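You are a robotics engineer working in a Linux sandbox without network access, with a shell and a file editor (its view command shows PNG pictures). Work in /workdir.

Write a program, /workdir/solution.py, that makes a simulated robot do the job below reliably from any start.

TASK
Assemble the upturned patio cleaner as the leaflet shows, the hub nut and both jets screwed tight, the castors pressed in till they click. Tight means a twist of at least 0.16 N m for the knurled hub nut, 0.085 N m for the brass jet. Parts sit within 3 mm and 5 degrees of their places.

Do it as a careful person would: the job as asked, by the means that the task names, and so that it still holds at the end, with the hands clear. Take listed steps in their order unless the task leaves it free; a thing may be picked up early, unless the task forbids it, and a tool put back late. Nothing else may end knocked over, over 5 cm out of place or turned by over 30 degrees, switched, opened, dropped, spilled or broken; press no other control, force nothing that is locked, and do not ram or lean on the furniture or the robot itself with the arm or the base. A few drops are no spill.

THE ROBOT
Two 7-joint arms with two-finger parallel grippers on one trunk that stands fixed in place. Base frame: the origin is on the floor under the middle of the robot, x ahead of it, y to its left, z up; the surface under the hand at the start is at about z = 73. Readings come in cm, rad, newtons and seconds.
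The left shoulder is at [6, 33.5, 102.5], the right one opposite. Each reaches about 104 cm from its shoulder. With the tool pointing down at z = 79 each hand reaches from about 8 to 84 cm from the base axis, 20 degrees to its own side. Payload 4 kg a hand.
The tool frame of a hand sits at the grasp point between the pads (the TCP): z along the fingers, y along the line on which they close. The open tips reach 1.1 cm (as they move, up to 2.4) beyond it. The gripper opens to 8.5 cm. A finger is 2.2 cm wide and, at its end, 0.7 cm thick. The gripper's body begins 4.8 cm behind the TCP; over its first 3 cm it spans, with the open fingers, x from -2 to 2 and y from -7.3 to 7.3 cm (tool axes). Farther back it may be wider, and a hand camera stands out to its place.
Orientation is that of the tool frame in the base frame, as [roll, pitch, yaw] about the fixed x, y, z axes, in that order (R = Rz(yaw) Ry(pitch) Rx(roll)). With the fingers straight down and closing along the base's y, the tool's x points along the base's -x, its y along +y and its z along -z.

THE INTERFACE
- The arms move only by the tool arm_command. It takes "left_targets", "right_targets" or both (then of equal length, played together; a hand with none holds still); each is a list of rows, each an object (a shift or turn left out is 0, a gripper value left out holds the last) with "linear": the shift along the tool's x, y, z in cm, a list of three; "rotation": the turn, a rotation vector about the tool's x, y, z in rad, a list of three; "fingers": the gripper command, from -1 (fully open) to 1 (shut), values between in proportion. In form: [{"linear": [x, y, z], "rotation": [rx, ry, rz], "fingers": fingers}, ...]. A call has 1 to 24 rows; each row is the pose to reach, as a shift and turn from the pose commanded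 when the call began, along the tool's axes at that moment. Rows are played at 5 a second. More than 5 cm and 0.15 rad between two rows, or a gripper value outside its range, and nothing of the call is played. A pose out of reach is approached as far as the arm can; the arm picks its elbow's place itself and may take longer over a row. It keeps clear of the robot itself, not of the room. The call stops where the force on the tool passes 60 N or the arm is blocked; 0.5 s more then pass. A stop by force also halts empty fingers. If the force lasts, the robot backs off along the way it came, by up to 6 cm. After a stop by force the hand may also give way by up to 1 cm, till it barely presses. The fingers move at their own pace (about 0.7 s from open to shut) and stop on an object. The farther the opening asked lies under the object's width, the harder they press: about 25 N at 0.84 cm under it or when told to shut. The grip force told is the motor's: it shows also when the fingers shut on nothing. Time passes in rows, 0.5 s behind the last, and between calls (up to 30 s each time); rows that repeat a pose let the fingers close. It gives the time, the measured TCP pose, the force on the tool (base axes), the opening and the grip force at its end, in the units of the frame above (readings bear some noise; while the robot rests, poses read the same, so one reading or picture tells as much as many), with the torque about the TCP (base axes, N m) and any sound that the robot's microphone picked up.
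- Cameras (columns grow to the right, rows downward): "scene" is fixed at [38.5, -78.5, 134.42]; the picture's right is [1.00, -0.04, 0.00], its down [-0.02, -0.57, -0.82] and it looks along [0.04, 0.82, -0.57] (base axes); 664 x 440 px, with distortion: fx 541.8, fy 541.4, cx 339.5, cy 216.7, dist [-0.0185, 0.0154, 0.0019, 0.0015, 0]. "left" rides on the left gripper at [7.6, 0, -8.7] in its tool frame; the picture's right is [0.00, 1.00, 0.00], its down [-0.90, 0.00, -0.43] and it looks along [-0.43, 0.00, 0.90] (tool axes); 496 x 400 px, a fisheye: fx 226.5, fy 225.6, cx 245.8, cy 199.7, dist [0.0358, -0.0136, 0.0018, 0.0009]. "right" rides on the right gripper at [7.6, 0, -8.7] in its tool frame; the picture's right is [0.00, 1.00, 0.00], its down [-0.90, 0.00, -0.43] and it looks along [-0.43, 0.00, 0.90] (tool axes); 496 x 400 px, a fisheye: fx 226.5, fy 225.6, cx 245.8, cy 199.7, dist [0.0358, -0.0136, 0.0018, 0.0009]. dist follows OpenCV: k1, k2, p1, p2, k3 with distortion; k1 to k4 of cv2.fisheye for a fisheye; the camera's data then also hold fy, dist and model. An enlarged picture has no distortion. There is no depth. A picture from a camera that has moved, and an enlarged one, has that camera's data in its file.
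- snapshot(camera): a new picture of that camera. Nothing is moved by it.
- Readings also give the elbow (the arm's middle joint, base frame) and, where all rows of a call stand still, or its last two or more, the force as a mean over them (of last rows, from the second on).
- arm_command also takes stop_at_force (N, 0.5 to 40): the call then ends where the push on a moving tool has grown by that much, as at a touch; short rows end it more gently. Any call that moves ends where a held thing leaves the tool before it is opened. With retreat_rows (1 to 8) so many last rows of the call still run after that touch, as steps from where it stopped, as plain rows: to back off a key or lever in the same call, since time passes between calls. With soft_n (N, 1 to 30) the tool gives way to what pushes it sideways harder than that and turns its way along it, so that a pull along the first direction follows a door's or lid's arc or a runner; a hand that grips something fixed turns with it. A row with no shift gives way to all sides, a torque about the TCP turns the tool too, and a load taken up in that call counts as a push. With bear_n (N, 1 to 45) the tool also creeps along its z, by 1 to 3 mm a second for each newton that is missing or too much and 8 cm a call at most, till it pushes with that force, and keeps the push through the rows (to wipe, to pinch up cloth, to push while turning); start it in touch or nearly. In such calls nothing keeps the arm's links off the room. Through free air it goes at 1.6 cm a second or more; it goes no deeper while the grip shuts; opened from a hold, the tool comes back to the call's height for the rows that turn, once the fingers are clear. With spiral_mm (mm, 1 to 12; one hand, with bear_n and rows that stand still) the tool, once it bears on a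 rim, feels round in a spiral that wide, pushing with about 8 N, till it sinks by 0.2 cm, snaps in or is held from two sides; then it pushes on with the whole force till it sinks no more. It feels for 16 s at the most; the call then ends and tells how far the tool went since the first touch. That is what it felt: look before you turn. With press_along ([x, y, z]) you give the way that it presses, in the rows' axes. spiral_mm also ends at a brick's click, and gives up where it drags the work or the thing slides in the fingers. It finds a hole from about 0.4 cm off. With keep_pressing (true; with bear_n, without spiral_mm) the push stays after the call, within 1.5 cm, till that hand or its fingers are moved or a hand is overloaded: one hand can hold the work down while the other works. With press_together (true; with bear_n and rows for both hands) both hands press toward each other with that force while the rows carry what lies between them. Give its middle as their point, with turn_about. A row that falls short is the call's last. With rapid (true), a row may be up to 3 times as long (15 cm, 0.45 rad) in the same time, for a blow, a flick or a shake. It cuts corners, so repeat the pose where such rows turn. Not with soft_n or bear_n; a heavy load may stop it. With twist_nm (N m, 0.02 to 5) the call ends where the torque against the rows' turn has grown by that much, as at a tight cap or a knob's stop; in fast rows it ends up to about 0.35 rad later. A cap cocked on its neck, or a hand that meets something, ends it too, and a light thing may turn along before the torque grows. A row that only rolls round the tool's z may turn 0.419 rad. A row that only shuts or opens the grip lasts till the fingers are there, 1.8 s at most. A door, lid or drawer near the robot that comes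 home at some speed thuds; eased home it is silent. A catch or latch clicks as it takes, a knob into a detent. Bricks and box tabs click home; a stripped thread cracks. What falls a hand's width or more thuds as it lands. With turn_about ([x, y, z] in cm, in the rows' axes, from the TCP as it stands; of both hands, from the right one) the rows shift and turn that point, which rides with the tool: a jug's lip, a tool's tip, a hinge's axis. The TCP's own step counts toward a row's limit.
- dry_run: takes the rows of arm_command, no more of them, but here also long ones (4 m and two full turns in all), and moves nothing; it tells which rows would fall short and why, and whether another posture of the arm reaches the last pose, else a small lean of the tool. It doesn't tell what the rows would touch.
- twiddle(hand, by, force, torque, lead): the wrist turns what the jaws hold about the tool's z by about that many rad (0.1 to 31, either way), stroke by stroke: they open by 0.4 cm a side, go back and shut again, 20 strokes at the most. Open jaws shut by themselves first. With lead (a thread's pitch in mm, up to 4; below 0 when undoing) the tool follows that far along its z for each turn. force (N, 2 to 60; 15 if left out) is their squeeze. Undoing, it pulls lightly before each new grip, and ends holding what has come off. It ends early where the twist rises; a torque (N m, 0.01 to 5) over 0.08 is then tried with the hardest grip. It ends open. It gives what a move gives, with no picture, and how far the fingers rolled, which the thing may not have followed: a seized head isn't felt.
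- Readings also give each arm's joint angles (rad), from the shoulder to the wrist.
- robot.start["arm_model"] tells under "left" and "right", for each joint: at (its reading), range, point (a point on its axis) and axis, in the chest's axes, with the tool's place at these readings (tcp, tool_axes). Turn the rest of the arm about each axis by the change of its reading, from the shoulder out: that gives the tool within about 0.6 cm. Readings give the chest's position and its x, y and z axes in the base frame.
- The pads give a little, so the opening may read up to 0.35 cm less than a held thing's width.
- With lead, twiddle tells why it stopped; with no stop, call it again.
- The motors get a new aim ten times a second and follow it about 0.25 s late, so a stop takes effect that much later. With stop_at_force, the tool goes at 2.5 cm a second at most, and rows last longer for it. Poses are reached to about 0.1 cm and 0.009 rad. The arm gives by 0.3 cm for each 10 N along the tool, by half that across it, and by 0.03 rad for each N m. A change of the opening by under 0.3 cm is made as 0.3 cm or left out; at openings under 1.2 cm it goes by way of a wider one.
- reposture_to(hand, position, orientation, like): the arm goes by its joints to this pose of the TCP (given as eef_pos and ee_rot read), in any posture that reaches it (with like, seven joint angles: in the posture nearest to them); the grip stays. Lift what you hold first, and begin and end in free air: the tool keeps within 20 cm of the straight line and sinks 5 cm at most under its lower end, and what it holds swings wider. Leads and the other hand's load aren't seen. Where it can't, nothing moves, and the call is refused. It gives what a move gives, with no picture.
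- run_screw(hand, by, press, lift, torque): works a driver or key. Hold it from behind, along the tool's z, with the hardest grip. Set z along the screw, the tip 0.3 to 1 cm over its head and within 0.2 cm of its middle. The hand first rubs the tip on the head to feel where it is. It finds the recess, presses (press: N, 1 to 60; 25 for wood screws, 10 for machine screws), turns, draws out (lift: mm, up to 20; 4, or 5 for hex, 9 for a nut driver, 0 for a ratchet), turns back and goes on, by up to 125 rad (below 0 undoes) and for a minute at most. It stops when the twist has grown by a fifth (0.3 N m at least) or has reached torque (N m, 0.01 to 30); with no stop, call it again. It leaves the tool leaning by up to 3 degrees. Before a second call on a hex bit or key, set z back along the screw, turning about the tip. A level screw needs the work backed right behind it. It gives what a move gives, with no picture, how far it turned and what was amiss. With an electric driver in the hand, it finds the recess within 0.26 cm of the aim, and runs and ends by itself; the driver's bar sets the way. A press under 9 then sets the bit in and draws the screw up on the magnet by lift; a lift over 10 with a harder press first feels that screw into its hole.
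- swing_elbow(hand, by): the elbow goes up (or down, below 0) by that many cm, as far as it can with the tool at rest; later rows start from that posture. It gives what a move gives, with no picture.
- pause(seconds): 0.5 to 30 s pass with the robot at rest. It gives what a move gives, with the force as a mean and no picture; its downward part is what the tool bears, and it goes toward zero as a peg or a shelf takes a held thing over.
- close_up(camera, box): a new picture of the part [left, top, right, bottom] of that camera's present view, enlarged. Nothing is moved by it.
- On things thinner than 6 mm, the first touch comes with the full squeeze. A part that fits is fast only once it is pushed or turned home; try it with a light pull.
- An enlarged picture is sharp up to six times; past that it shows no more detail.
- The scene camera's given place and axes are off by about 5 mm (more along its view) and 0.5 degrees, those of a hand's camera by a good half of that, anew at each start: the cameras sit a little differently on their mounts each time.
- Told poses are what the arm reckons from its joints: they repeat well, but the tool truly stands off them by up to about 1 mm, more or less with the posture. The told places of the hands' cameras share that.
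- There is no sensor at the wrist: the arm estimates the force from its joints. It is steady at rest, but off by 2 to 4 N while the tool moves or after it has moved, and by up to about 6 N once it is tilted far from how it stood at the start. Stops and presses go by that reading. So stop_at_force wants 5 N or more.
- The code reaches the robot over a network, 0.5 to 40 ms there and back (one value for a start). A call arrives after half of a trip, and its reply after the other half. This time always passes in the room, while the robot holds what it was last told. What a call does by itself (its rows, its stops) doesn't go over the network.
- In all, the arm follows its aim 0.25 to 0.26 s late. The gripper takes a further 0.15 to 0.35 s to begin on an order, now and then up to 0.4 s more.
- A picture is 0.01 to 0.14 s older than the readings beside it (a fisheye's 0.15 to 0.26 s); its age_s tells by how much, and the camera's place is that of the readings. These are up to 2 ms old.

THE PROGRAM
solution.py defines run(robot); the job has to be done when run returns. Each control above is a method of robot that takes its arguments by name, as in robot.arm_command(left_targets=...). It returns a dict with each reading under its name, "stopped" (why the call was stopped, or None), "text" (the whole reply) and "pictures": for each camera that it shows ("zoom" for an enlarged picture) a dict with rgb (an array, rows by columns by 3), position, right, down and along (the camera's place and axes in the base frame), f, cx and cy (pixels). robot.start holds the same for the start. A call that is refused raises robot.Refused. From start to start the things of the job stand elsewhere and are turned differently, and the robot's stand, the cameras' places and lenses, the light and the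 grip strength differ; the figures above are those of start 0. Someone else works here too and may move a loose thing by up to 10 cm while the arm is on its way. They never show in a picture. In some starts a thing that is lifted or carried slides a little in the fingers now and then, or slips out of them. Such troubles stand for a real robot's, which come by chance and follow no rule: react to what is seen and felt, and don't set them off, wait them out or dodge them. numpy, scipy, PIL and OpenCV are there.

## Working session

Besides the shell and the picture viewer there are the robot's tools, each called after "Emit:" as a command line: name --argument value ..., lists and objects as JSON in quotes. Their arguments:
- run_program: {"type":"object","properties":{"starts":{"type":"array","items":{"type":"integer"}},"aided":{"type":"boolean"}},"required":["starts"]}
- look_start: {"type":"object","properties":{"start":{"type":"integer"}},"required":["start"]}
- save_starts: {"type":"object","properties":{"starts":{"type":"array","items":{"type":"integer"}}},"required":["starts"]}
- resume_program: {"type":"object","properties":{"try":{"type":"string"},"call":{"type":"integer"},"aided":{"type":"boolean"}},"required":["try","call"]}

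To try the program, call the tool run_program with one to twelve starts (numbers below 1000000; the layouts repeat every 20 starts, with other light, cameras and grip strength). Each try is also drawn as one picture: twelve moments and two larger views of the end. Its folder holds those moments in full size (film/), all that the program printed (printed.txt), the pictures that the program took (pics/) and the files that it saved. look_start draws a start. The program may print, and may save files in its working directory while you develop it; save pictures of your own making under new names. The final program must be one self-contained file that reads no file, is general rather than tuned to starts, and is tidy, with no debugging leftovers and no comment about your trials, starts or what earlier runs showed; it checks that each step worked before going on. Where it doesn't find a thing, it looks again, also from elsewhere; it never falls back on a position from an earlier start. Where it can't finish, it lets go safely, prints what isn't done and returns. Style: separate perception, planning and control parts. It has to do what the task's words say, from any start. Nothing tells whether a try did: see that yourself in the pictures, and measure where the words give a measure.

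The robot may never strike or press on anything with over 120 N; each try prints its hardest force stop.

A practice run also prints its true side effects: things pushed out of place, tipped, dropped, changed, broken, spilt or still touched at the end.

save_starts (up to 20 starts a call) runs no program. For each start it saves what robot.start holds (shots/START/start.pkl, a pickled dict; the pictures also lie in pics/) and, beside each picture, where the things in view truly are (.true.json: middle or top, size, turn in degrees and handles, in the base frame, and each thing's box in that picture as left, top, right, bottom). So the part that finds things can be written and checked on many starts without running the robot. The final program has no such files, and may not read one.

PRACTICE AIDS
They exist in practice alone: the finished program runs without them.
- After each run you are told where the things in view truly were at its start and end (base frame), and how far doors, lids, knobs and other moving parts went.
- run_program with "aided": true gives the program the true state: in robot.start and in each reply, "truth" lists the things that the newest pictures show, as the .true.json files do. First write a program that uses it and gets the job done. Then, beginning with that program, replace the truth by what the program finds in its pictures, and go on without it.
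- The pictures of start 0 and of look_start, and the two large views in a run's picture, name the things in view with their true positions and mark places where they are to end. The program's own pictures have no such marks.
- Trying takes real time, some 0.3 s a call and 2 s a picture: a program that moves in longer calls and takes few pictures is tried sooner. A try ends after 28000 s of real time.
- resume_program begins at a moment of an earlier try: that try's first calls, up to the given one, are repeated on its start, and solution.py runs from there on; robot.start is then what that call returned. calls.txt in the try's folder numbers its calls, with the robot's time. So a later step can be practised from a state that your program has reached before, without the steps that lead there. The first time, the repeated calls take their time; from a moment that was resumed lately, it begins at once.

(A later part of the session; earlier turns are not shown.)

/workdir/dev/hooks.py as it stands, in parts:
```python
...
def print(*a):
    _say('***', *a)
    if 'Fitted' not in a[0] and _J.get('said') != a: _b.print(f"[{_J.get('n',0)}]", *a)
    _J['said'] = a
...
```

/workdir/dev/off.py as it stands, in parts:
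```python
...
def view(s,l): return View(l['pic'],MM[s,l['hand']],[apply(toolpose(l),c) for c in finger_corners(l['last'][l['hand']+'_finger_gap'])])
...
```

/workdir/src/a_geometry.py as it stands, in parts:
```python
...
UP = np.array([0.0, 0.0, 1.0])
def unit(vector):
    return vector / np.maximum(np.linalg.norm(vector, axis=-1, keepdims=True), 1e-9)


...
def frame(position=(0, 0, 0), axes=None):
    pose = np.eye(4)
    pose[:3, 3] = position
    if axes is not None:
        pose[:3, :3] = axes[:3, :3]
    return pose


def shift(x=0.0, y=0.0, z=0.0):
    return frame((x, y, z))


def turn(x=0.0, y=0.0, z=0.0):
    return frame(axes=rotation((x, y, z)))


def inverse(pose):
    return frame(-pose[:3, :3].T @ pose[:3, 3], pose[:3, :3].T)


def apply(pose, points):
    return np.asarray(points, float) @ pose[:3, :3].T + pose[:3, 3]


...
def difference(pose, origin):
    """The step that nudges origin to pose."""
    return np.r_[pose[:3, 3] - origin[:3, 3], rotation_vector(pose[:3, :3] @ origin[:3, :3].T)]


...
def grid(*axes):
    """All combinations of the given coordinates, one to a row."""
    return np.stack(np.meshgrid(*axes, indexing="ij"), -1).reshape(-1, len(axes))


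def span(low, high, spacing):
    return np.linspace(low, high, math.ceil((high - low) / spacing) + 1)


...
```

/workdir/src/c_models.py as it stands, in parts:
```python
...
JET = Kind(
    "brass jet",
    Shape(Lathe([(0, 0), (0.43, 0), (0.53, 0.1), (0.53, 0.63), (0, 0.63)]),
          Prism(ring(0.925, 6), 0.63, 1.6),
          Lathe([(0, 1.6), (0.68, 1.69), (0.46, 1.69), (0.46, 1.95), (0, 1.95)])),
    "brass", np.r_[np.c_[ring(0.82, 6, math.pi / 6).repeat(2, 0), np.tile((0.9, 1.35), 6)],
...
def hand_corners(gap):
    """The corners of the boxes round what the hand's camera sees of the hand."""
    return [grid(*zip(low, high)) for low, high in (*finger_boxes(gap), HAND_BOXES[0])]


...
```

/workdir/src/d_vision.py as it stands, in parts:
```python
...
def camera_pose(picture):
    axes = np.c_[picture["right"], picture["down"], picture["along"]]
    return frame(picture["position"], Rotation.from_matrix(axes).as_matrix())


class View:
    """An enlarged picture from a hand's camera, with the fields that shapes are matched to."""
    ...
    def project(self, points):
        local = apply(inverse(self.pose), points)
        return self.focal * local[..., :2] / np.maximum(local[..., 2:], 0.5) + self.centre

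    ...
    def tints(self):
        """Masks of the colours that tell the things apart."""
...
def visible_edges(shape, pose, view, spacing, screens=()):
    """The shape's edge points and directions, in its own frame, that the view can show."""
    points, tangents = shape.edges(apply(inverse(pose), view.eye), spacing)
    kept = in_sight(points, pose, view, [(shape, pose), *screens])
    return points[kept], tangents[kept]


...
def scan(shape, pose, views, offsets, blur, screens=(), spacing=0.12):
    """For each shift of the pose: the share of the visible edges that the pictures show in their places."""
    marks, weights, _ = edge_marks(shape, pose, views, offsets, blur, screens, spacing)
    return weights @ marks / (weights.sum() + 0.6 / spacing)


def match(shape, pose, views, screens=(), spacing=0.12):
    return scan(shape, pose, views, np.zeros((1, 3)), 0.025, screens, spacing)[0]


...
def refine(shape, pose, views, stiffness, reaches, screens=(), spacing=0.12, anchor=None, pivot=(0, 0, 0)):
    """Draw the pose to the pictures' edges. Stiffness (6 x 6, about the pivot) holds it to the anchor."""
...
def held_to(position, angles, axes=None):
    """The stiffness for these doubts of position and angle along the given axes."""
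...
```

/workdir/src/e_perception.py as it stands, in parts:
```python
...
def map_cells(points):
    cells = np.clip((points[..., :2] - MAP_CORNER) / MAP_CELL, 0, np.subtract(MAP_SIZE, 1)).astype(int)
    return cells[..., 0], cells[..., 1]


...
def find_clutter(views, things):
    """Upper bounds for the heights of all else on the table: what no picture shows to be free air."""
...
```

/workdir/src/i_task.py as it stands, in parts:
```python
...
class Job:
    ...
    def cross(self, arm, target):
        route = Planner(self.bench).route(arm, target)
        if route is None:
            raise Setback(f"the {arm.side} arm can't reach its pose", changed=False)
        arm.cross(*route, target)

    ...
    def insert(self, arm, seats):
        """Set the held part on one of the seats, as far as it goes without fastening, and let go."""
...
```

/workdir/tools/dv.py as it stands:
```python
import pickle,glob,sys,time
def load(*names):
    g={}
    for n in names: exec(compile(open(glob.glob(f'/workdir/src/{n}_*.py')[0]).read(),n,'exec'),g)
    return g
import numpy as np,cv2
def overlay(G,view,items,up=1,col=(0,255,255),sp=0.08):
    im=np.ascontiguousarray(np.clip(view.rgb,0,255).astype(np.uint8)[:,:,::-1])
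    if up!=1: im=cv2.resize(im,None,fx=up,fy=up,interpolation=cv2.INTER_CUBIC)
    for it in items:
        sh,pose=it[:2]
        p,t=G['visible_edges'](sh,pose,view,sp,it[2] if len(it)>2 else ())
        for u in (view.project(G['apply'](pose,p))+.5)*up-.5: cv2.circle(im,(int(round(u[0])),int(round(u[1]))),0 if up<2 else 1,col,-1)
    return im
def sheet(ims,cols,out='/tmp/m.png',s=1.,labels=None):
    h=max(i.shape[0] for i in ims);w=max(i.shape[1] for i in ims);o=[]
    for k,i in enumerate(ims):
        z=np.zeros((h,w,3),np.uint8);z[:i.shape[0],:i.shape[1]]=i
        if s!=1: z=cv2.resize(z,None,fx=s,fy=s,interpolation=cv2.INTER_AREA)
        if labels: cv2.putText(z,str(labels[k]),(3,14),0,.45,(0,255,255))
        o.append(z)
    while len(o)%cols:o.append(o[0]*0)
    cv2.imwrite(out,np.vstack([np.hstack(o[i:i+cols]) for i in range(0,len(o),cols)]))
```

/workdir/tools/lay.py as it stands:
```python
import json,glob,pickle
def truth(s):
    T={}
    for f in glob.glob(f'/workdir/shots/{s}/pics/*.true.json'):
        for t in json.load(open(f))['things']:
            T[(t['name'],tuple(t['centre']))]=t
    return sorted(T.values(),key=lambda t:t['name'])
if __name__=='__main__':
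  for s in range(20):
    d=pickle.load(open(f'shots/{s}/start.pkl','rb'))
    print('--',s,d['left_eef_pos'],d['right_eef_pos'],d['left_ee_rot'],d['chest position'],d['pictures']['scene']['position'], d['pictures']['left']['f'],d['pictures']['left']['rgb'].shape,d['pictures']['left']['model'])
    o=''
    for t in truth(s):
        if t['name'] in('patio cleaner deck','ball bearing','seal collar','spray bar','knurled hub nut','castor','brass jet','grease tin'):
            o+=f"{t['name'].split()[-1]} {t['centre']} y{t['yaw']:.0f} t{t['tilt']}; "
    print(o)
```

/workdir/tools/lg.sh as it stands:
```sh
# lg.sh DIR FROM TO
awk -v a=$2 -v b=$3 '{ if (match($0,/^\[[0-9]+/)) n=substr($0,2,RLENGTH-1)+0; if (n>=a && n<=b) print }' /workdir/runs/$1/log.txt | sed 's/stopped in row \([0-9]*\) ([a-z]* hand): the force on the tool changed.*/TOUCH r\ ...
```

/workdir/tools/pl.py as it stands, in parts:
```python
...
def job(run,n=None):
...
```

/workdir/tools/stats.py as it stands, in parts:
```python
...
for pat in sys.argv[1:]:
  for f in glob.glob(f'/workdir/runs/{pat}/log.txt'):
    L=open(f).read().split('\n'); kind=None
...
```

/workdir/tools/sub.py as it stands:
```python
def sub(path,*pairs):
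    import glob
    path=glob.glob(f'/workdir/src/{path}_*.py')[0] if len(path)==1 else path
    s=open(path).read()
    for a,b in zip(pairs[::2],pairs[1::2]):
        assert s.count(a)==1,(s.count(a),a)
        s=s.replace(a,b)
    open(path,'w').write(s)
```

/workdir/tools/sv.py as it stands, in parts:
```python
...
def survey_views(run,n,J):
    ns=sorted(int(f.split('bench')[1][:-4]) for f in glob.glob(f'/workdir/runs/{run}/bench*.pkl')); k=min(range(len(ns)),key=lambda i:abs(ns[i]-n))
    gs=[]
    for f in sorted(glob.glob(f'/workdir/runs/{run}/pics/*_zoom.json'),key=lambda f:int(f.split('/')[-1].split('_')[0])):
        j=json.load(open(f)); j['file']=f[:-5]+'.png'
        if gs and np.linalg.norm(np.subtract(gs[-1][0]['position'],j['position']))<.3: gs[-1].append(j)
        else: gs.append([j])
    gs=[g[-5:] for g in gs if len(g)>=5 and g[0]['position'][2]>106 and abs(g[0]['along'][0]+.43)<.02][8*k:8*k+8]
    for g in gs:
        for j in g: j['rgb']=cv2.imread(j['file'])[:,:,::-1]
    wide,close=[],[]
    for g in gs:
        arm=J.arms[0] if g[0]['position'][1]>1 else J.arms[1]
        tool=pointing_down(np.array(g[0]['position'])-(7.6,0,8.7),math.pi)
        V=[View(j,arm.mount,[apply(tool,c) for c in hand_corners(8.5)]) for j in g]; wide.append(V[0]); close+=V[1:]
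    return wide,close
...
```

View /tmp/m.png

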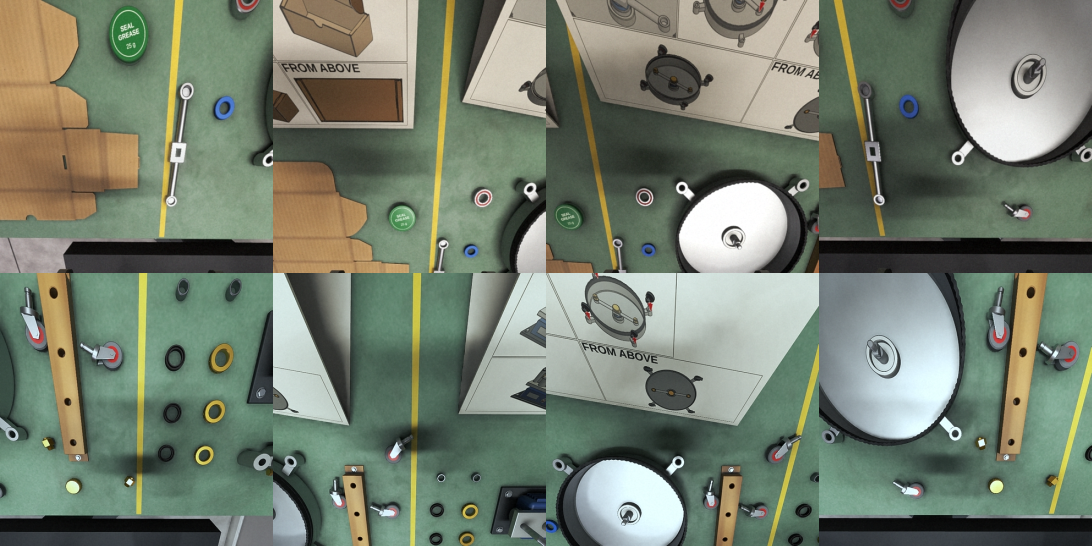

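```bash
cd /workdir; python3 - <<'E'
import sys; sys.path.insert(0,'tools')
from sub import sub
sub('d','''        brass = (cool''','''        if table.any():
            table &= green < np.percentile(green[table], 90) + 0.12
        brass = (cool''')
sub('e','''busy & ~view.tints["brass"], cv2''','''busy & ~view.tints["brass"] & ~view.tints["wood"], cv2''')
E
cat > /tmp/c1.py <<'E'
import sys; sys.path.insert(0,'/workdir/tools')
from sv import *
from dv import sheet
from lay import truth
ims=[]
for run,n in [('020_start27',65),('020_start20',65),('020_start21',65),('020_start24',65),('020_start25',65),('020_start28',65),('017_start9',65),('016_start3',65)]:
    J=job(run,n); wide,close=survey_views(run,n,J)
    c=find_clutter(wide,J.bench.things)
    im=cv2.applyColorMap(np.clip(np.sqrt(c/12)*255,0,255).astype(np.uint8),cv2.COLORMAP_JET)
    for t in J.bench.things:
        i,j=map_cells(apply(t.pose,t.kind.shape.cloud)); im[i,j]=(255,255,255)
    for t in truth(int(run.split('start')[1])%20):
        if t['name']=='grease tin':
            i,j=map_cells(np.array(t['centre'])); cv2.circle(im,(int(j),int(i)),12,(255,0,255),1)
    ims.append(np.ascontiguousarray(im[75:420,50:650][::-1,::-1]))
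sheet(ims,2,s=0.8)
E
python3 /tmp/c1.py
```

```text
(no output)
```

View /tmp/m.png

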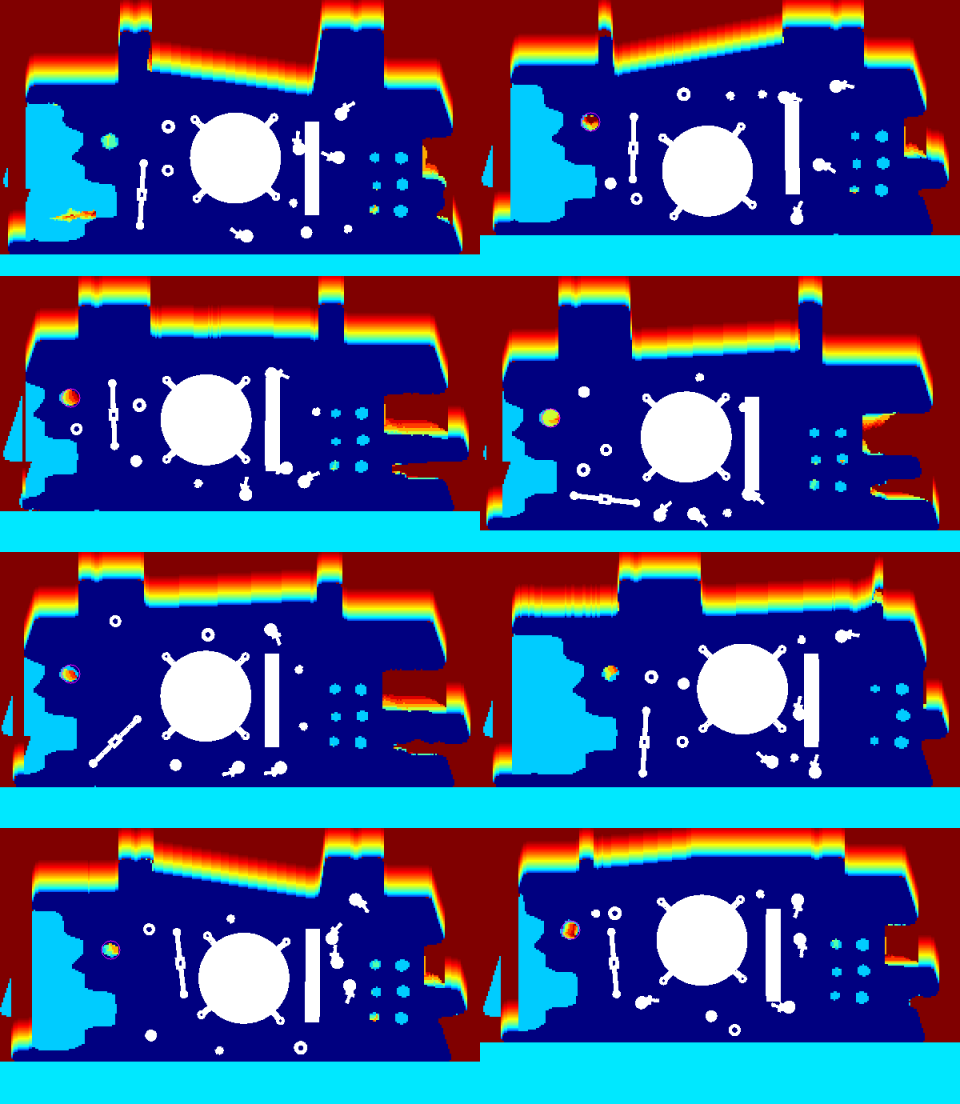

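```bash
cd /workdir; grep -H "Setback" runs/01[5-9]*/log.txt runs/02*/log.txt | sed 's/runs\///; s/\/log.txt//; s/ c[0-9]*\]/]/; s/\*\*\* Setback: //' | grep -v "no .* is to be seen" | cut -c1-130 | head -70
```

```text
015_start0:[387 971s] the right hand fell short
015_start0:[396 986s] the right hand fell short
015_start0:[405 1001s] the right hand fell short
015_start0:[414 1015s] the right hand fell short
015_start0:[423 1030s] the right hand fell short
015_start0:[432 1045s] the right hand fell short
015_start0:[441 1060s] the right hand fell short
015_start0:[450 1074s] the right hand fell short
016_start0:[280 654s] the brass jet doesn't sit right
016_start0:[540 1095s] the brass jet isn't where it was seen
016_start0:[667 1245s] the brass jet isn't where it was seen
016_start0:[728 1285s] there is no way to take the brass jet
016_start1:[179 229s] the hub nut isn't where it was seen
016_start1:[425 829s] the brass jet doesn't sit right
016_start1:[488 872s] there is no way to take the brass jet
016_start1:[615 1047s] the brass jet isn't where it was seen
016_start1:[734 1146s] there is no way to take the brass jet
016_start1:[802 1257s] the brass jet isn't where it was seen
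016_start1:[862 1294s] there is no way to take the brass jet
016_start2:[367 839s] the right hand fell short
016_start2:[369 842s] the right arm can't reach its pose
016_start2:[369 842s] the right arm can't reach its pose
016_start2:[369 842s] the right arm can't reach its pose
016_start2:[369 842s] the right arm can't reach its pose
016_start2:[369 842s] the right arm can't reach its pose
016_start2:[369 842s] the right arm can't reach its pose
016_start2:[369 842s] the right arm can't reach its pose
016_start2:[369 842s] the right arm can't reach its pose
016_start3:[143 188s] the spray bar left the fingers
016_start3:[204 226s] there is no way to take the spray bar
016_start3:[263 291s] there is no way to take the spray bar
016_start3:[322 357s] there is no way to take the spray bar
016_start3:[381 420s] there is no way to take the spray bar
016_start3:[440 484s] there is no way to take the spray bar
016_start3:[499 548s] there is no way to take the spray bar
016_start3:[559 615s] there is no way to take the spray bar
016_start4:[348 758s] the brass jet doesn't sit right
016_start4:[353 768s] the brass jet isn't where it was seen
016_start4:[596 1036s] the brass jet isn't where it was seen
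016_start5:[233 470s] the brass jet isn't where it was seen
016_start5:[453 1006s] the castor doesn't sit right
016_start5:[617 1213s] the castor can't be lined up with its seat
016_start5:[753 1431s] there is no way to take the castor
016_start5:[815 1473s] there is no way to take the castor
016_start5:[874 1526s] there is no way to take the castor
016_start5:[933 1577s] there is no way to take the castor
016_start5:[992 1631s] there is no way to take the castor
016_start5:[1052 1685s] there is no way to take the castor
017_start0:[72 90s] the ball bearing isn't where it was seen
017_start0:[652 1304s] there is no way to take the castor
017_start0:[714 1349s] there is no way to take the castor
017_start0:[773 1397s] there is no way to take the castor
017_start0:[833 1448s] there is no way to take the castor
017_start0:[892 1497s] there is no way to take the castor
017_start1:[294 675s] the brass jet lies otherwise than planned for
017_start1:[332 746s] the fingers missed the brass jet
017_start1:[561 1169s] the castor isn't where it was seen
017_start1:[709 1346s] there is no way to take the castor
017_start1:[856 1535s] there is no way to take the castor
017_start1:[917 1573s] there is no way to take the castor
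017_start1:[976 1616s] there is no way to take the castor
017_start2:[82 100s] the deck isn't where it was seen
017_start2:[348 638s] the brass jet isn't on its seat
017_start2:[498 943s] the brass jet isn't where it was seen
017_start2:[567 1018s] the brass jet isn't where it was seen
017_start2:[691 1148s] the brass jet isn't where it was seen
017_start4:[323 727s] reposture_to was refused: it found no way there; nothing moved
017_start4:[342 757s] reposture_to was refused: it found no way there; nothing moved
017_start4:[360 786s] reposture_to was refused: it found no way there; nothing moved
017_start4:[378 815s] reposture_to was refused: it found no way there; nothing moved
```

```bash
cd /workdir; sh tools/lg.sh 020_start25 245 345 170 | grep -v "^ " | head -50; sh tools/lg.sh 020_start20 120 216 170 | grep -v "^ "
```

```text
[252] held s0.72 [ 0.24 -0. 0.55 -0.37 0.29 0.38] gap [1.6]
[254] seat s0.77 [ 0.01 0.03 -0. 0. -0. 0.01] deckz 72.99 | deck s0.83 [ 0.01 0. -0. 0. ] play -0.2
[258] held s0.67 [ 0.08 0.04 -0.03 -0. 0. 0.01] gap [1.6]
[260] seat s0.38 [-0.09 0.29 -0.01 -0. -0. -0. ] deckz 72.97 | deck s0.70 [-0.02 -0.05 -0. -0. ] play 0.2
[260] seat s0.38 [-0.09 0.29 -0. -0. -0. -0.01] deckz 72.98 | deck s0.70 [-0.02 -0.05 -0. -0. ] play 0.2
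[260] *** Setback: the brass jet's seat can't be made out
[320] seat s0.63 [-0. -0.04 -0.04 -0. 0.01 0. ] deckz 72.98 | deck s0.70 [-0.02 -0.05 -0. -0. ] play 0.2
[320] seat s0.62 [ 0.04 0.08 0.06 -0.01 -0. -0. ] deckz 73.08 | deck s0.70 [-0.02 -0.05 -0. -0. ] play 0.2
[320] seat s0.67 [ 0.01 -0.06 0.04 0. -0. 0. ] deckz 73.06 | deck s0.70 [-0.02 -0.05 -0. -0. ] play 0.2
[320] survey True votes 0.54 
[329] {'sf': 8.0} [53.46, -12.99, 77.9] F [1.0, 3.0, 2.2] gap 1.6 TOUCH r2
[330] TRUE brass jet [ 51.8 -13.6 73.8] 70.0 tilt 90
[331] CHOOSE brass jet [ 54.63 -14.78 73.79] left cost 1.90 w1.85 grasp 1.17 spare 1.4 pick tilt 35d camyaw 148 place tilt 55u camyaw -90 [47.97 0.72 76.78] seat
[337] part brass jet s1.00 [0. 0. 0. 0. 0. 0.]
[337] *** Setback: the brass jet isn't where it was seen
[140] seat s0.77 [-0.01 0.02 0.14 -0.01 -0. -0. ] deckz 73.06 
[140] seat s0.71 [ 0.02 0.05 0.03 -0. -0.01 0. ] deckz 72.95 
[140] seat s0.70 [-0.02 -0.05 0.11 0.02 0.01 -0. ] deckz 73.02 
[140] survey True votes 0.07 
[140] CHOOSE ball bearing [47.75 6.23 73.9 ] left cost 2.39 w3.20 grasp 1.72 spare 1.4 pick tilt 14u camyaw 32 place tilt 14u camyaw -22 [41.21 3.12 74.12] seat
[143] part ball bearing s0.93 [-0. -0.02 0.01 -0. 0.01 -0.01]
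[147] part ball bearing s0.82 [ 0.01 0.05 0.01 -0. 0. 0.03]
[154] held s0.91 [ 0.05 -0.02 0.01 -0. -0.02 -0.01] gap [3.15]
[156] seat s0.82 [ 0. 0. -0.02 0. 0. -0. ] deckz 72.91 | deck s0.73 [-0.05 -0.01 0.02 0. ] play 0.0
[159] held s0.91 [-0.12 -0.02 0.23 0.01 -0.03 0.01] gap [3.15]
[161] seat s0.82 [ 0.03 -0. 0.02 -0. 0. 0. ] deckz 72.96 | deck s0.73 [-0.01 0. 0.03 0. ] play 0.0
[163] {'sf': 6.0} [41.26, 3.19, 77.51] F [0.3, -0.5, 2.1] gap 3.15 TOUCH r21
[164] {'bear_n': 15.0} [41.27, 3.19, 77.49] F [-1.9, 2.1, 14.2] gap 3.15 
[164] release [ 0.05 -0.03 -0.06] F [-1.9, 2.1, 14.2]
[165] TRUE ball bearing [41.2 3.2 74.8] 164.0 tilt 180
[169] seat s0.83 [ 0.03 0.01 0.01 -0. 0. -0. ] deckz 72.96 | deck s0.72 [-0.04 0.02 -0.01 -0. ] play 0.0
[169] stance ball bearing [ 0.02 -0.03 -0. ] lean 0.004 yaw -105 s0.88
[169] *** Fitted: ball bearing
[169] CHOOSE blue collar [34.16 20.77 73.38] left cost 1.46 w2.80 grasp 1.43 spare 1.4 pick tilt 14u camyaw 166 place tilt 14u camyaw 23 [41.17 3.14 75.44] seat
[176] part blue collar s0.95 [ 0.17 0. 0. -0. -0. -0.05]
[180] part blue collar s0.89 [-0.07 0. 0. -0. -0. -0.05]
[187] held s0.85 [-0. 0.05 0.04 0.01 -0.01 0.02] gap [2.75]
[189] seat s0.82 [-0.01 0.03 0.05 -0. -0.01 0. ] deckz 72.98 | deck s0.79 [ 0.2 -0. -0.04 0. ] play 0.0
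[192] held s0.83 [ 0.05 -0.02 -0.06 0. 0. 0. ] gap [2.75]
[194] seat s0.81 [-0.02 0.01 0.01 -0. -0.01 0. ] deckz 72.94 | deck s0.78 [-0.04 -0.04 -0.05 -0. ] play 0.0
[196] {'sf': 6.0} [41.17, 3.09, 78.15] F [-2.7, 0.1, 3.7] gap 2.75 TOUCH r16
[197] {'bear_n': 15.0} [41.17, 3.08, 78.12] F [-4.8, 2.0, 13.7] gap 2.75 
[197] release [-0.02 0.03 0.01] F [-4.8, 2.0, 13.7]
[198] TRUE seal collar [41.2 3.1 75.9] 77.0 tilt 0
[202] seat s0.81 [-0.02 0.02 0.03 -0. -0.01 0. ] deckz 72.97 | deck s0.76 [ 0.04 0.02 -0. 0. ] play 0.0
[202] stance blue collar [-0.03 -0.02 0.01] lean 0.017 yaw -91 s0.86
[202] *** Fitted: blue collar
[202] CHOOSE spray bar [46.94 21.27 73.59] left cost 1.33 w2.28 grasp 1.14 spare 1.4 pick tilt 0d camyaw 178 place tilt 0u camyaw -82 [41.31 3.17 76.25] seat
[207] part spray bar s0.66 [ 0.2 0.05 -0.02 -0. 0. -0. ]
[211] part spray bar s0.62 [-0.04 -0.01 -0.02 0. -0. 0. ]
[215] TRUE spray bar [46.6 16.6 73.6] -2.0 tilt 180
[215] {} [47.13, 21.31, 85.19] F [-0.9, 0.2, 0.3] gap 0.0 stopped in row 6 (left hand): the held thing left the tool; the commanded pose is now the measured one
[215] *** Setback: the spray bar left the fingers
```

```bash
cd /workdir; grep -H -B2 "left the fingers" runs/*/log.txt | grep -v "held s\|part \|^--" | sed 's/runs\///; s/\/log.txt//; s/ c[0-9]*\]/]/; s/\*\*\* Setback: //; s/  */ /g; s/; the commanded.*//' | cut -c1-190; grep -h "" runs/020_start20/calls.txt | sed -n 212,217p | cut -c1-300
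```

```text
016_start3-[143 188s] TRUE spray bar [51.8 18.5 73.7] -178.0 tilt 5
016_start3-[143 188s] arm_command {} [50.31, 26.54, 85.25] F [1.4, 0.0, 1.2] gap 0.0 stopped in row 6 (left hand): the held thing left the tool
016_start3:[143 188s] the spray bar left the fingers
017_start6-[81 103s] TRUE ball bearing [51.7 26.8 73.6] 64.0 tilt 0
017_start6-[81 103s] reposture_to {} [53.28, 20.12, 85.6] F [-0.9, -2.6, 2.0] gap 0.0 heard: thud | stopped (left hand): the held thing left the tool
017_start6:[81 103s] the ball bearing left the fingers
017_start8-[291 660s] arm_command {} [61.78, -20.52, 85.15] F [0.6, -0.1, 1.5] gap 0.0 heard: thud | stopped in row 6 (right hand): the held thing left the tool
017_start8:[291 660s] the brass jet left the fingers
017_start9-[535 1076s] TRUE brass jet [30.8 31.1 74.1] 14.0 tilt 98
017_start9-[535 1076s] arm_command {'stop_at_force': 12.0} [32.02, 16.6, 80.48] F [-1.5, 1.8, 0.8] gap 0.0 stopped in row 3 (right hand): the held thing left the tool
017_start9:[535 1076s] the brass jet left the fingers
020_start20-[79 98s] TRUE ball bearing [47.8 6.3 74. ] 176.0 tilt 180
020_start20-[79 98s] reposture_to {} [48.48, 6.73, 85.84] F [0.6, -0.1, 0.4] gap 0.0 stopped (right hand): the held thing left the tool
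020_start20:[79 98s] the ball bearing left the fingers
020_start20-[215 269s] TRUE spray bar [46.6 16.6 73.6] -2.0 tilt 180
020_start20-[215 269s] arm_command {} [47.13, 21.31, 85.19] F [-0.9, 0.2, 0.3] gap 0.0 stopped in row 6 (left hand): the held thing left the tool
020_start20:[215 269s] the spray bar left the fingers
020_start21-[80 102s] TRUE ball bearing [52.4 27.3 73.6] 22.0 tilt 180
020_start21-[80 102s] arm_command {} [51.73, 25.22, 84.71] F [-0.9, 3.2, 1.2] gap 0.0 stopped in row 5 (left hand): the held thing left the tool
020_start21:[80 102s] the ball bearing left the fingers
020_start21-[400 700s] TRUE brass jet [ 48.5 -12.4 73.9] -65.0 tilt 68
020_start21-[400 700s] reposture_to {} [52.98, -8.3, 88.07] F [1.6, 3.8, 3.0] gap 0.0 heard: thud | stopped (left hand): the held thing left the tool
020_start21:[400 700s] the brass jet left the fingers
020_start25-[784 1473s] TRUE castor [ 54.5 -19.5 74.8] 108.0 tilt 79
020_start25-[784 1473s] arm_command {} [59.12, -24.24, 85.58] F [2.6, 0.5, 1.5] gap 0.0 stopped in row 2 (left hand): the held thing left the tool
020_start25:[784 1473s] the castor left the fingers
212 264.2 s arm_command
213 265.9 s arm_command
214 267.4 s arm_command
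215 268.8 s arm_command
216 273.4 s reposture_to
217 278.0 s reposture_to
```

```bash
cd /workdir; python3 - <<'E'
import sys; sys.path.insert(0,'tools')
from dv import *
D='runs/020_start25/'
sheet([cv2.imread(D+f) for f in ('v0252_held.jpg','v0254_seat.jpg','v0260_seat.jpg')],3,s=0.8)
E
sh tools/lg.sh 020_start25 232 254 200
```

```text
[236] part brass jet s0.85 [ 0.05 -0.07 0. 0. 0. 0. ]
[240] part brass jet s0.79 [-0.05 0.05 -0.01 0. 0. -0. ]
[252] held s0.72 [ 0.24 -0. 0.55 -0.37 0.29 0.38] gap [1.6]
[254] seat s0.77 [ 0.01 0.03 -0. 0. -0. 0.01] deckz 72.99 | deck s0.83 [ 0.01 0. -0. 0. ] play -0.2
```

View /tmp/m.png

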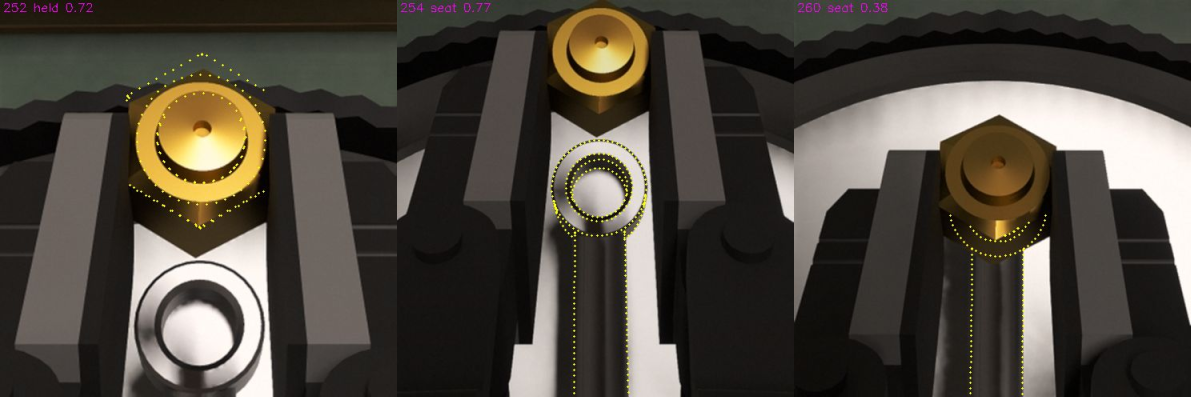

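```bash
cd /workdir; ls runs/020_start25/pics | sed -n 1,12p; ls runs/020_start25/pics | wc -l; grep -c close_up runs/020_start25/calls.txt; ls runs/020_start25/pics/*_zoom.png | wc -l; ls tools; sh tools/lg.sh 020_start25 225 236 220 | grep CHOOSE; for r in runs/017* runs/020*; do grep -H " held s" $r/log.txt | awk '{gsub(/[\[\]]/," "); print}' | awk '{ if ($10^2+$11^2+$12^2 > 0.02 || substr($6,2)+0<0.6) print }' | sed 's/runs\///; s/\/log.txt//; s/  */ /g'; done | cut -c1-110
```

```text
000_left.json
000_left.png
000_right.json
000_right.png
000_scene.json
000_scene.png
008_zoom.json
008_zoom.png
009_zoom.json
009_zoom.png
010_zoom.json
010_zoom.png
690
342
342
build.sh
crop.py
dv.py
geo.py
last.sh
lay.py
lg.sh
logs.py
mont.py
pl.py
res.py
sheet.py
stats.py
sub.py
sv.py
[229] CHOOSE brass jet [ 54.63 -14.77 73.8 ] left cost 1.82 w1.85 grasp 1.15 spare 1.4 pick tilt 35d camyaw 148 place tilt 55u camyaw -90 [48. 0.68 76.79] seat
017_start6: 376 778s c123 held s0.72 0.41 -0.05 -0.26 0.39 0.09 0.21 gap 1.63 
017_start8: 392 797s c112 held s0.71 -0.09 0.02 0.36 -0.36 0.14 -0.35 gap 1.61 
017_start9: 614 1174s c164 held s0.63 -0.33 0.08 0.1 -0.31 0.03 -0.35 gap 1.64 
020_start25: 252 508s c84 held s0.72 0.24 -0. 0.55 -0.37 0.29 0.38 gap 1.6 
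```

```bash
cd /workdir; cat > tools/vw.py <<'E'
import sys; sys.path.insert(0,'/workdir/tools')
from pl import *
import json,cv2
from dv import sheet
def pic(run,n):
    calls=[int(l.split()[0]) for l in open(f'/workdir/runs/{run}/calls.txt') if 'close_up' in l]
    fs=sorted(glob.glob(f'/workdir/runs/{run}/pics/*_zoom.json'),key=lambda f:int(f.split('/')[-1].split('_')[0]))
    f=fs[calls.index(n)-len(calls)]; j=json.load(open(f)); j['rgb']=cv2.imread(f[:-5]+'.png')[:,:,::-1]; return j
def draw(view,items,label='',sp=.08):
    im=np.ascontiguousarray(view.rgb[:,:,::-1]).copy()
    for k,(sh,pose) in enumerate(items):
        p,_=visible_edges(sh,pose,view,sp)
        for u in view.project(apply(pose,p)) if len(p) else (): cv2.circle(im,(int(round(u[0])),int(round(u[1]))),1,((0,255,255),(255,255,0),(255,0,255))[k%3],-1)
    cv2.putText(im,label,(3,14),0,.5,(255,0,255),1); return im
E
python3 - <<'E'
import sys; sys.path.insert(0,'/workdir/tools')
from vw import *
j=pic('020_start25',252); print({k:v for k,v in j.items() if k!='rgb'})
print(open('/workdir/runs/020_start25/calls.txt').read().split('\n')[238:260])
E
```

```text
{'position': [48.06, 5.1, 96.0], 'right': [-0.9999, 0.0092, 0.004], 'down': [0.0061, 0.8743, -0.4853], 'along': [-0.0079, -0.4853, -0.8744], 'f': 1515.6, 'cx': 278.3, 'cy': -41.3, 'age_s': 0.217}
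['239 488.7 s pause', '240 488.7 s close_up', '241 490.1 s arm_command', '242 491.8 s arm_command', '243 493.1 s arm_command', '244 494.8 s arm_command', '245 495.7 s arm_command', '246 497.3 s arm_command', '247 499.4 s reposture_to', '248 501.4 s reposture_to', '249 503.4 s reposture_to', '250 507.1 s arm_command', '251 508.1 s pause', '252 508.1 s close_up', '253 508.8 s close_up', '254 509.0 s close_up', '255 510.1 s arm_command', '256 512.5 s reposture_to', '257 513.5 s pause', '258 513.5 s close_up', '259 513.6 s close_up', '260 514.0 s close_up']
```

```bash
cd /workdir; cat > /tmp/h1.py <<'E'
import sys; sys.path.insert(0,'/workdir/tools')
from vw import *
ims=[]
for run,n,gap in [('020_start25',252,1.6),('017_start6',376,1.63),('017_start8',392,1.61),('017_start9',614,1.64)]:
    J=job(run,65); j=pic(run,n)
    log=[l for l in open(f'/workdir/runs/{run}/log.txt') if 'CHOOSE' in l and int(l[1:].split()[0])<n][-1]; print(log.strip()[:200])
    arm=J.arms[0] if ' left ' in log else J.arms[1]
    tool=camera_pose(j)@inverse(arm.camera)
    v=View(j,arm.mount,[apply(tool,c) for c in hand_corners(gap)])
    y=tool[:3,1]; x=unit(np.cross(y,UP)); base=frame(apply(tool,(0,0,1.8)),np.c_[x,y,np.cross(x,y)])@shift(z=-1.115)
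    offsets = grid(span(-1.2, 1.2, 0.1), [0.0], span(-1.2, 1.2, 0.1)) @ tool[:3, :3].T
    res=[]
    for pitch in span(-.6,.6,.15):
        pose=base@shift(z=1.115)@turn(y=pitch)@shift(z=-1.115)
        s=scan(JET.shape,pose,[v],offsets,.08,spacing=.2); pose=shift(*offsets[s.argmax()])@pose
        pose=refine(JET.shape,pose,[v],held_to((0.4, 0.12, 0.4), (0.04, 0.15, 0.1), tool),(0.1, 0.06, 0.04, 0.025, 0.015, 0.015), spacing=0.08,pivot=(0,0,1.115))
        m=match(JET.shape,pose,[v],spacing=.08); res.append((m,pose))
        print(f'{pitch:.2f} {s.max():.2f} -> {m:.2f}',difference(inverse(base)@pose@shift(z=1.115),shift(z=1.115)), apply(inverse(tool)@pose,(0,0,1.115)))
    ims.append(draw(v,[(JET.shape,max(res,key=lambda r:r[0])[1])],run))
sheet(ims,4,s=.7)
E
python3 /tmp/h1.py
```

```text
[229 472s c82] CHOOSE brass jet [ 54.63 -14.77  73.8 ] left cost 1.82 w1.85 grasp 1.15 spare 1.4 pick tilt 35d camyaw 148 place tilt 55u camyaw -90 [48.    0.68 76.79] seat
-0.60 0.58 -> 0.52 [-0.98 -0.06 -0.87  0.   -0.44 -0.01] [-0.14 -0.06  3.1 ]
-0.45 0.71 -> 0.59 [-0.86 -0.06 -0.55 -0.03 -0.27 -0.02] [ 0.05 -0.06  2.82]
-0.30 0.74 -> 0.59 [-0.85 -0.06 -0.54 -0.03 -0.27 -0.02] [ 0.05 -0.06  2.81]
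-0.15 0.76 -> 0.87 [-0.73 -0.05 -0.24 -0.05 -0.05 -0.03] [ 0.23 -0.05  2.53]
0.00 0.72 -> 0.86 [-0.71 -0.05 -0.16 -0.05 -0.05 -0.03] [ 0.28 -0.05  2.47]
0.15 0.71 -> 0.75 [ 0.83 -0.05 -1.19 -0.01  0.2  -0.01] [-1.45 -0.05  1.81]
0.30 0.84 -> 0.72 [-0.91 -0.03 -0.07 -0.02  0.31 -0.02] [ 0.47 -0.03  2.58]
0.45 0.83 -> 0.72 [-0.93 -0.03 -0.14 -0.02  0.31 -0.02] [ 0.43 -0.03  2.64]
0.60 0.83 -> 0.60 [-0.89 -0.02  0.24 -0.01  0.43 -0.02] [ 0.71 -0.02  2.39]
[360 741s c122] CHOOSE brass jet [ 40.86 -15.82  73.8 ] left cost 2.55 grasp 1.47 spare 1.4 pick tilt 45u camyaw 35 place tilt 45d camyaw -122 [53.24 16.21 76.87] seat
-0.60 0.49 -> 0.21 [ 0.16 -0.04 -1.21  0.01 -0.59 -0.02] [ 0.75 -0.04  2.77]
-0.45 0.51 -> 0.22 [ 0.33 -0.03 -1.35  0.01 -0.46 -0.01] [ 0.73 -0.03  2.98]
-0.30 0.43 -> 0.19 [ 0.46  0.05 -1.36  0.   -0.33 -0.01] [0.64 0.05 3.09]
-0.15 0.44 -> 0.37 [-0.08  0.   -0.18 -0.06 -0.16  0.08] [0.19 0.   1.87]
0.00 0.48 -> 0.33 [ 0.2   0.01  0.18  0.06 -0.01 -0.04] [-0.26  0.01  1.82]
0.15 0.66 -> 0.76 [ 0.8  -0.01 -0.49 -0.1   0.12  0.08] [-0.21 -0.01  2.71]
0.30 0.62 -> 0.70 [ 0.83 -0.02 -0.54 -0.1   0.2   0.07] [-0.21 -0.02  2.77]
0.45 0.59 -> 0.47 [ 0.02 -0.03 -0.5  -0.08  0.35  0.06] [ 0.34 -0.03  2.17]
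0.60 0.53 -> 0.40 [ 0.45 -0.05 -0.76 -0.01  0.53  0.02] [ 0.23 -0.05  2.66]
[371 757s c111] CHOOSE brass jet [ 55.02 -31.03  73.81] left cost 2.59 grasp 1.47 spare 1.4 pick tilt 45u camyaw -78 place tilt 45d camyaw 59 [ 49.85 -13.3   76.79] seat
-0.60 0.48 -> 0.21 [-0.3   0.03 -0.54 -0.01 -0.62  0.01] [0.59 0.03 1.96]
-0.45 0.38 -> 0.17 [-0.18  0.02 -1.09 -0.01 -0.46  0.  ] [0.9  0.02 2.44]
-0.30 0.43 -> 0.65 [ 1.22  0.06 -0.33 -0.03  0.03  0.  ] [-0.63  0.06  2.89]
-0.15 0.51 -> 0.66 [ 1.21  0.06 -0.33 -0.03  0.03  0.  ] [-0.62  0.06  2.89]
0.00 0.67 -> 0.66 [ 0.89  0.07 -0.32 -0.02  0.1   0.  ] [-0.39  0.07  2.66]
0.15 0.71 -> 0.67 [ 0.91  0.07 -0.35 -0.02  0.14  0.  ] [-0.39  0.07  2.69]
0.30 0.67 -> 0.53 [ 0.77  0.05 -0.35 -0.02  0.19 -0.01] [-0.29  0.05  2.59]
0.45 0.56 -> 0.58 [ 0.9   0.07 -0.39 -0.02  0.22  0.01] [-0.36  0.07  2.71]
0.60 0.57 -> 0.35 [ 0.49  0.06 -0.65 -0.01  0.61 -0.01] [0.12 0.06 2.6 ]
[597 1118s c163] CHOOSE brass jet [30.85 31.2  73.8 ] right cost 2.37 grasp 1.33 spare 1.4 pick tilt 55u camyaw 104 place tilt 35d camyaw -51 [47.42  6.74 76.69] seat
-0.60 0.48 -> 0.26 [-1.33 -0.07  0.12  0.   -0.6   0.01] [ 1.01 -0.07  0.93]
-0.45 0.47 -> 0.25 [-0.74  0.01  0.85 -0.01 -0.38  0.02] [0.11 0.01 0.68]
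-0.30 0.47 -> 0.47 [ 0.56  0.03  0.16  0.02 -0.07 -0.03] [-0.55  0.03  2.  ]
-0.15 0.51 -> 0.71 [ 0.82  0.13  0.    0.05  0.04 -0.05] [-0.67  0.13  2.28]
0.00 0.54 -> 0.71 [ 0.88  0.13 -0.02  0.05  0.04 -0.05] [-0.7   0.13  2.32]
0.15 0.58 -> 0.71 [ 0.95  0.12 -0.04  0.05  0.05 -0.05] [-0.75  0.12  2.39]
0.30 0.55 -> 0.45 [ 1.33  0.05 -0.26  0.02  0.23 -0.01] [-0.93  0.05  2.78]
0.45 0.53 -> 0.44 [-1.56 -0.06  0.43  0.03  0.48 -0.02] [ 1.02 -0.06  0.55]
0.60 0.45 -> 0.24 [-0.01 -0.09 -0.26 -0.02  0.62  0.02] [ 0.16 -0.09  2.  ]
```

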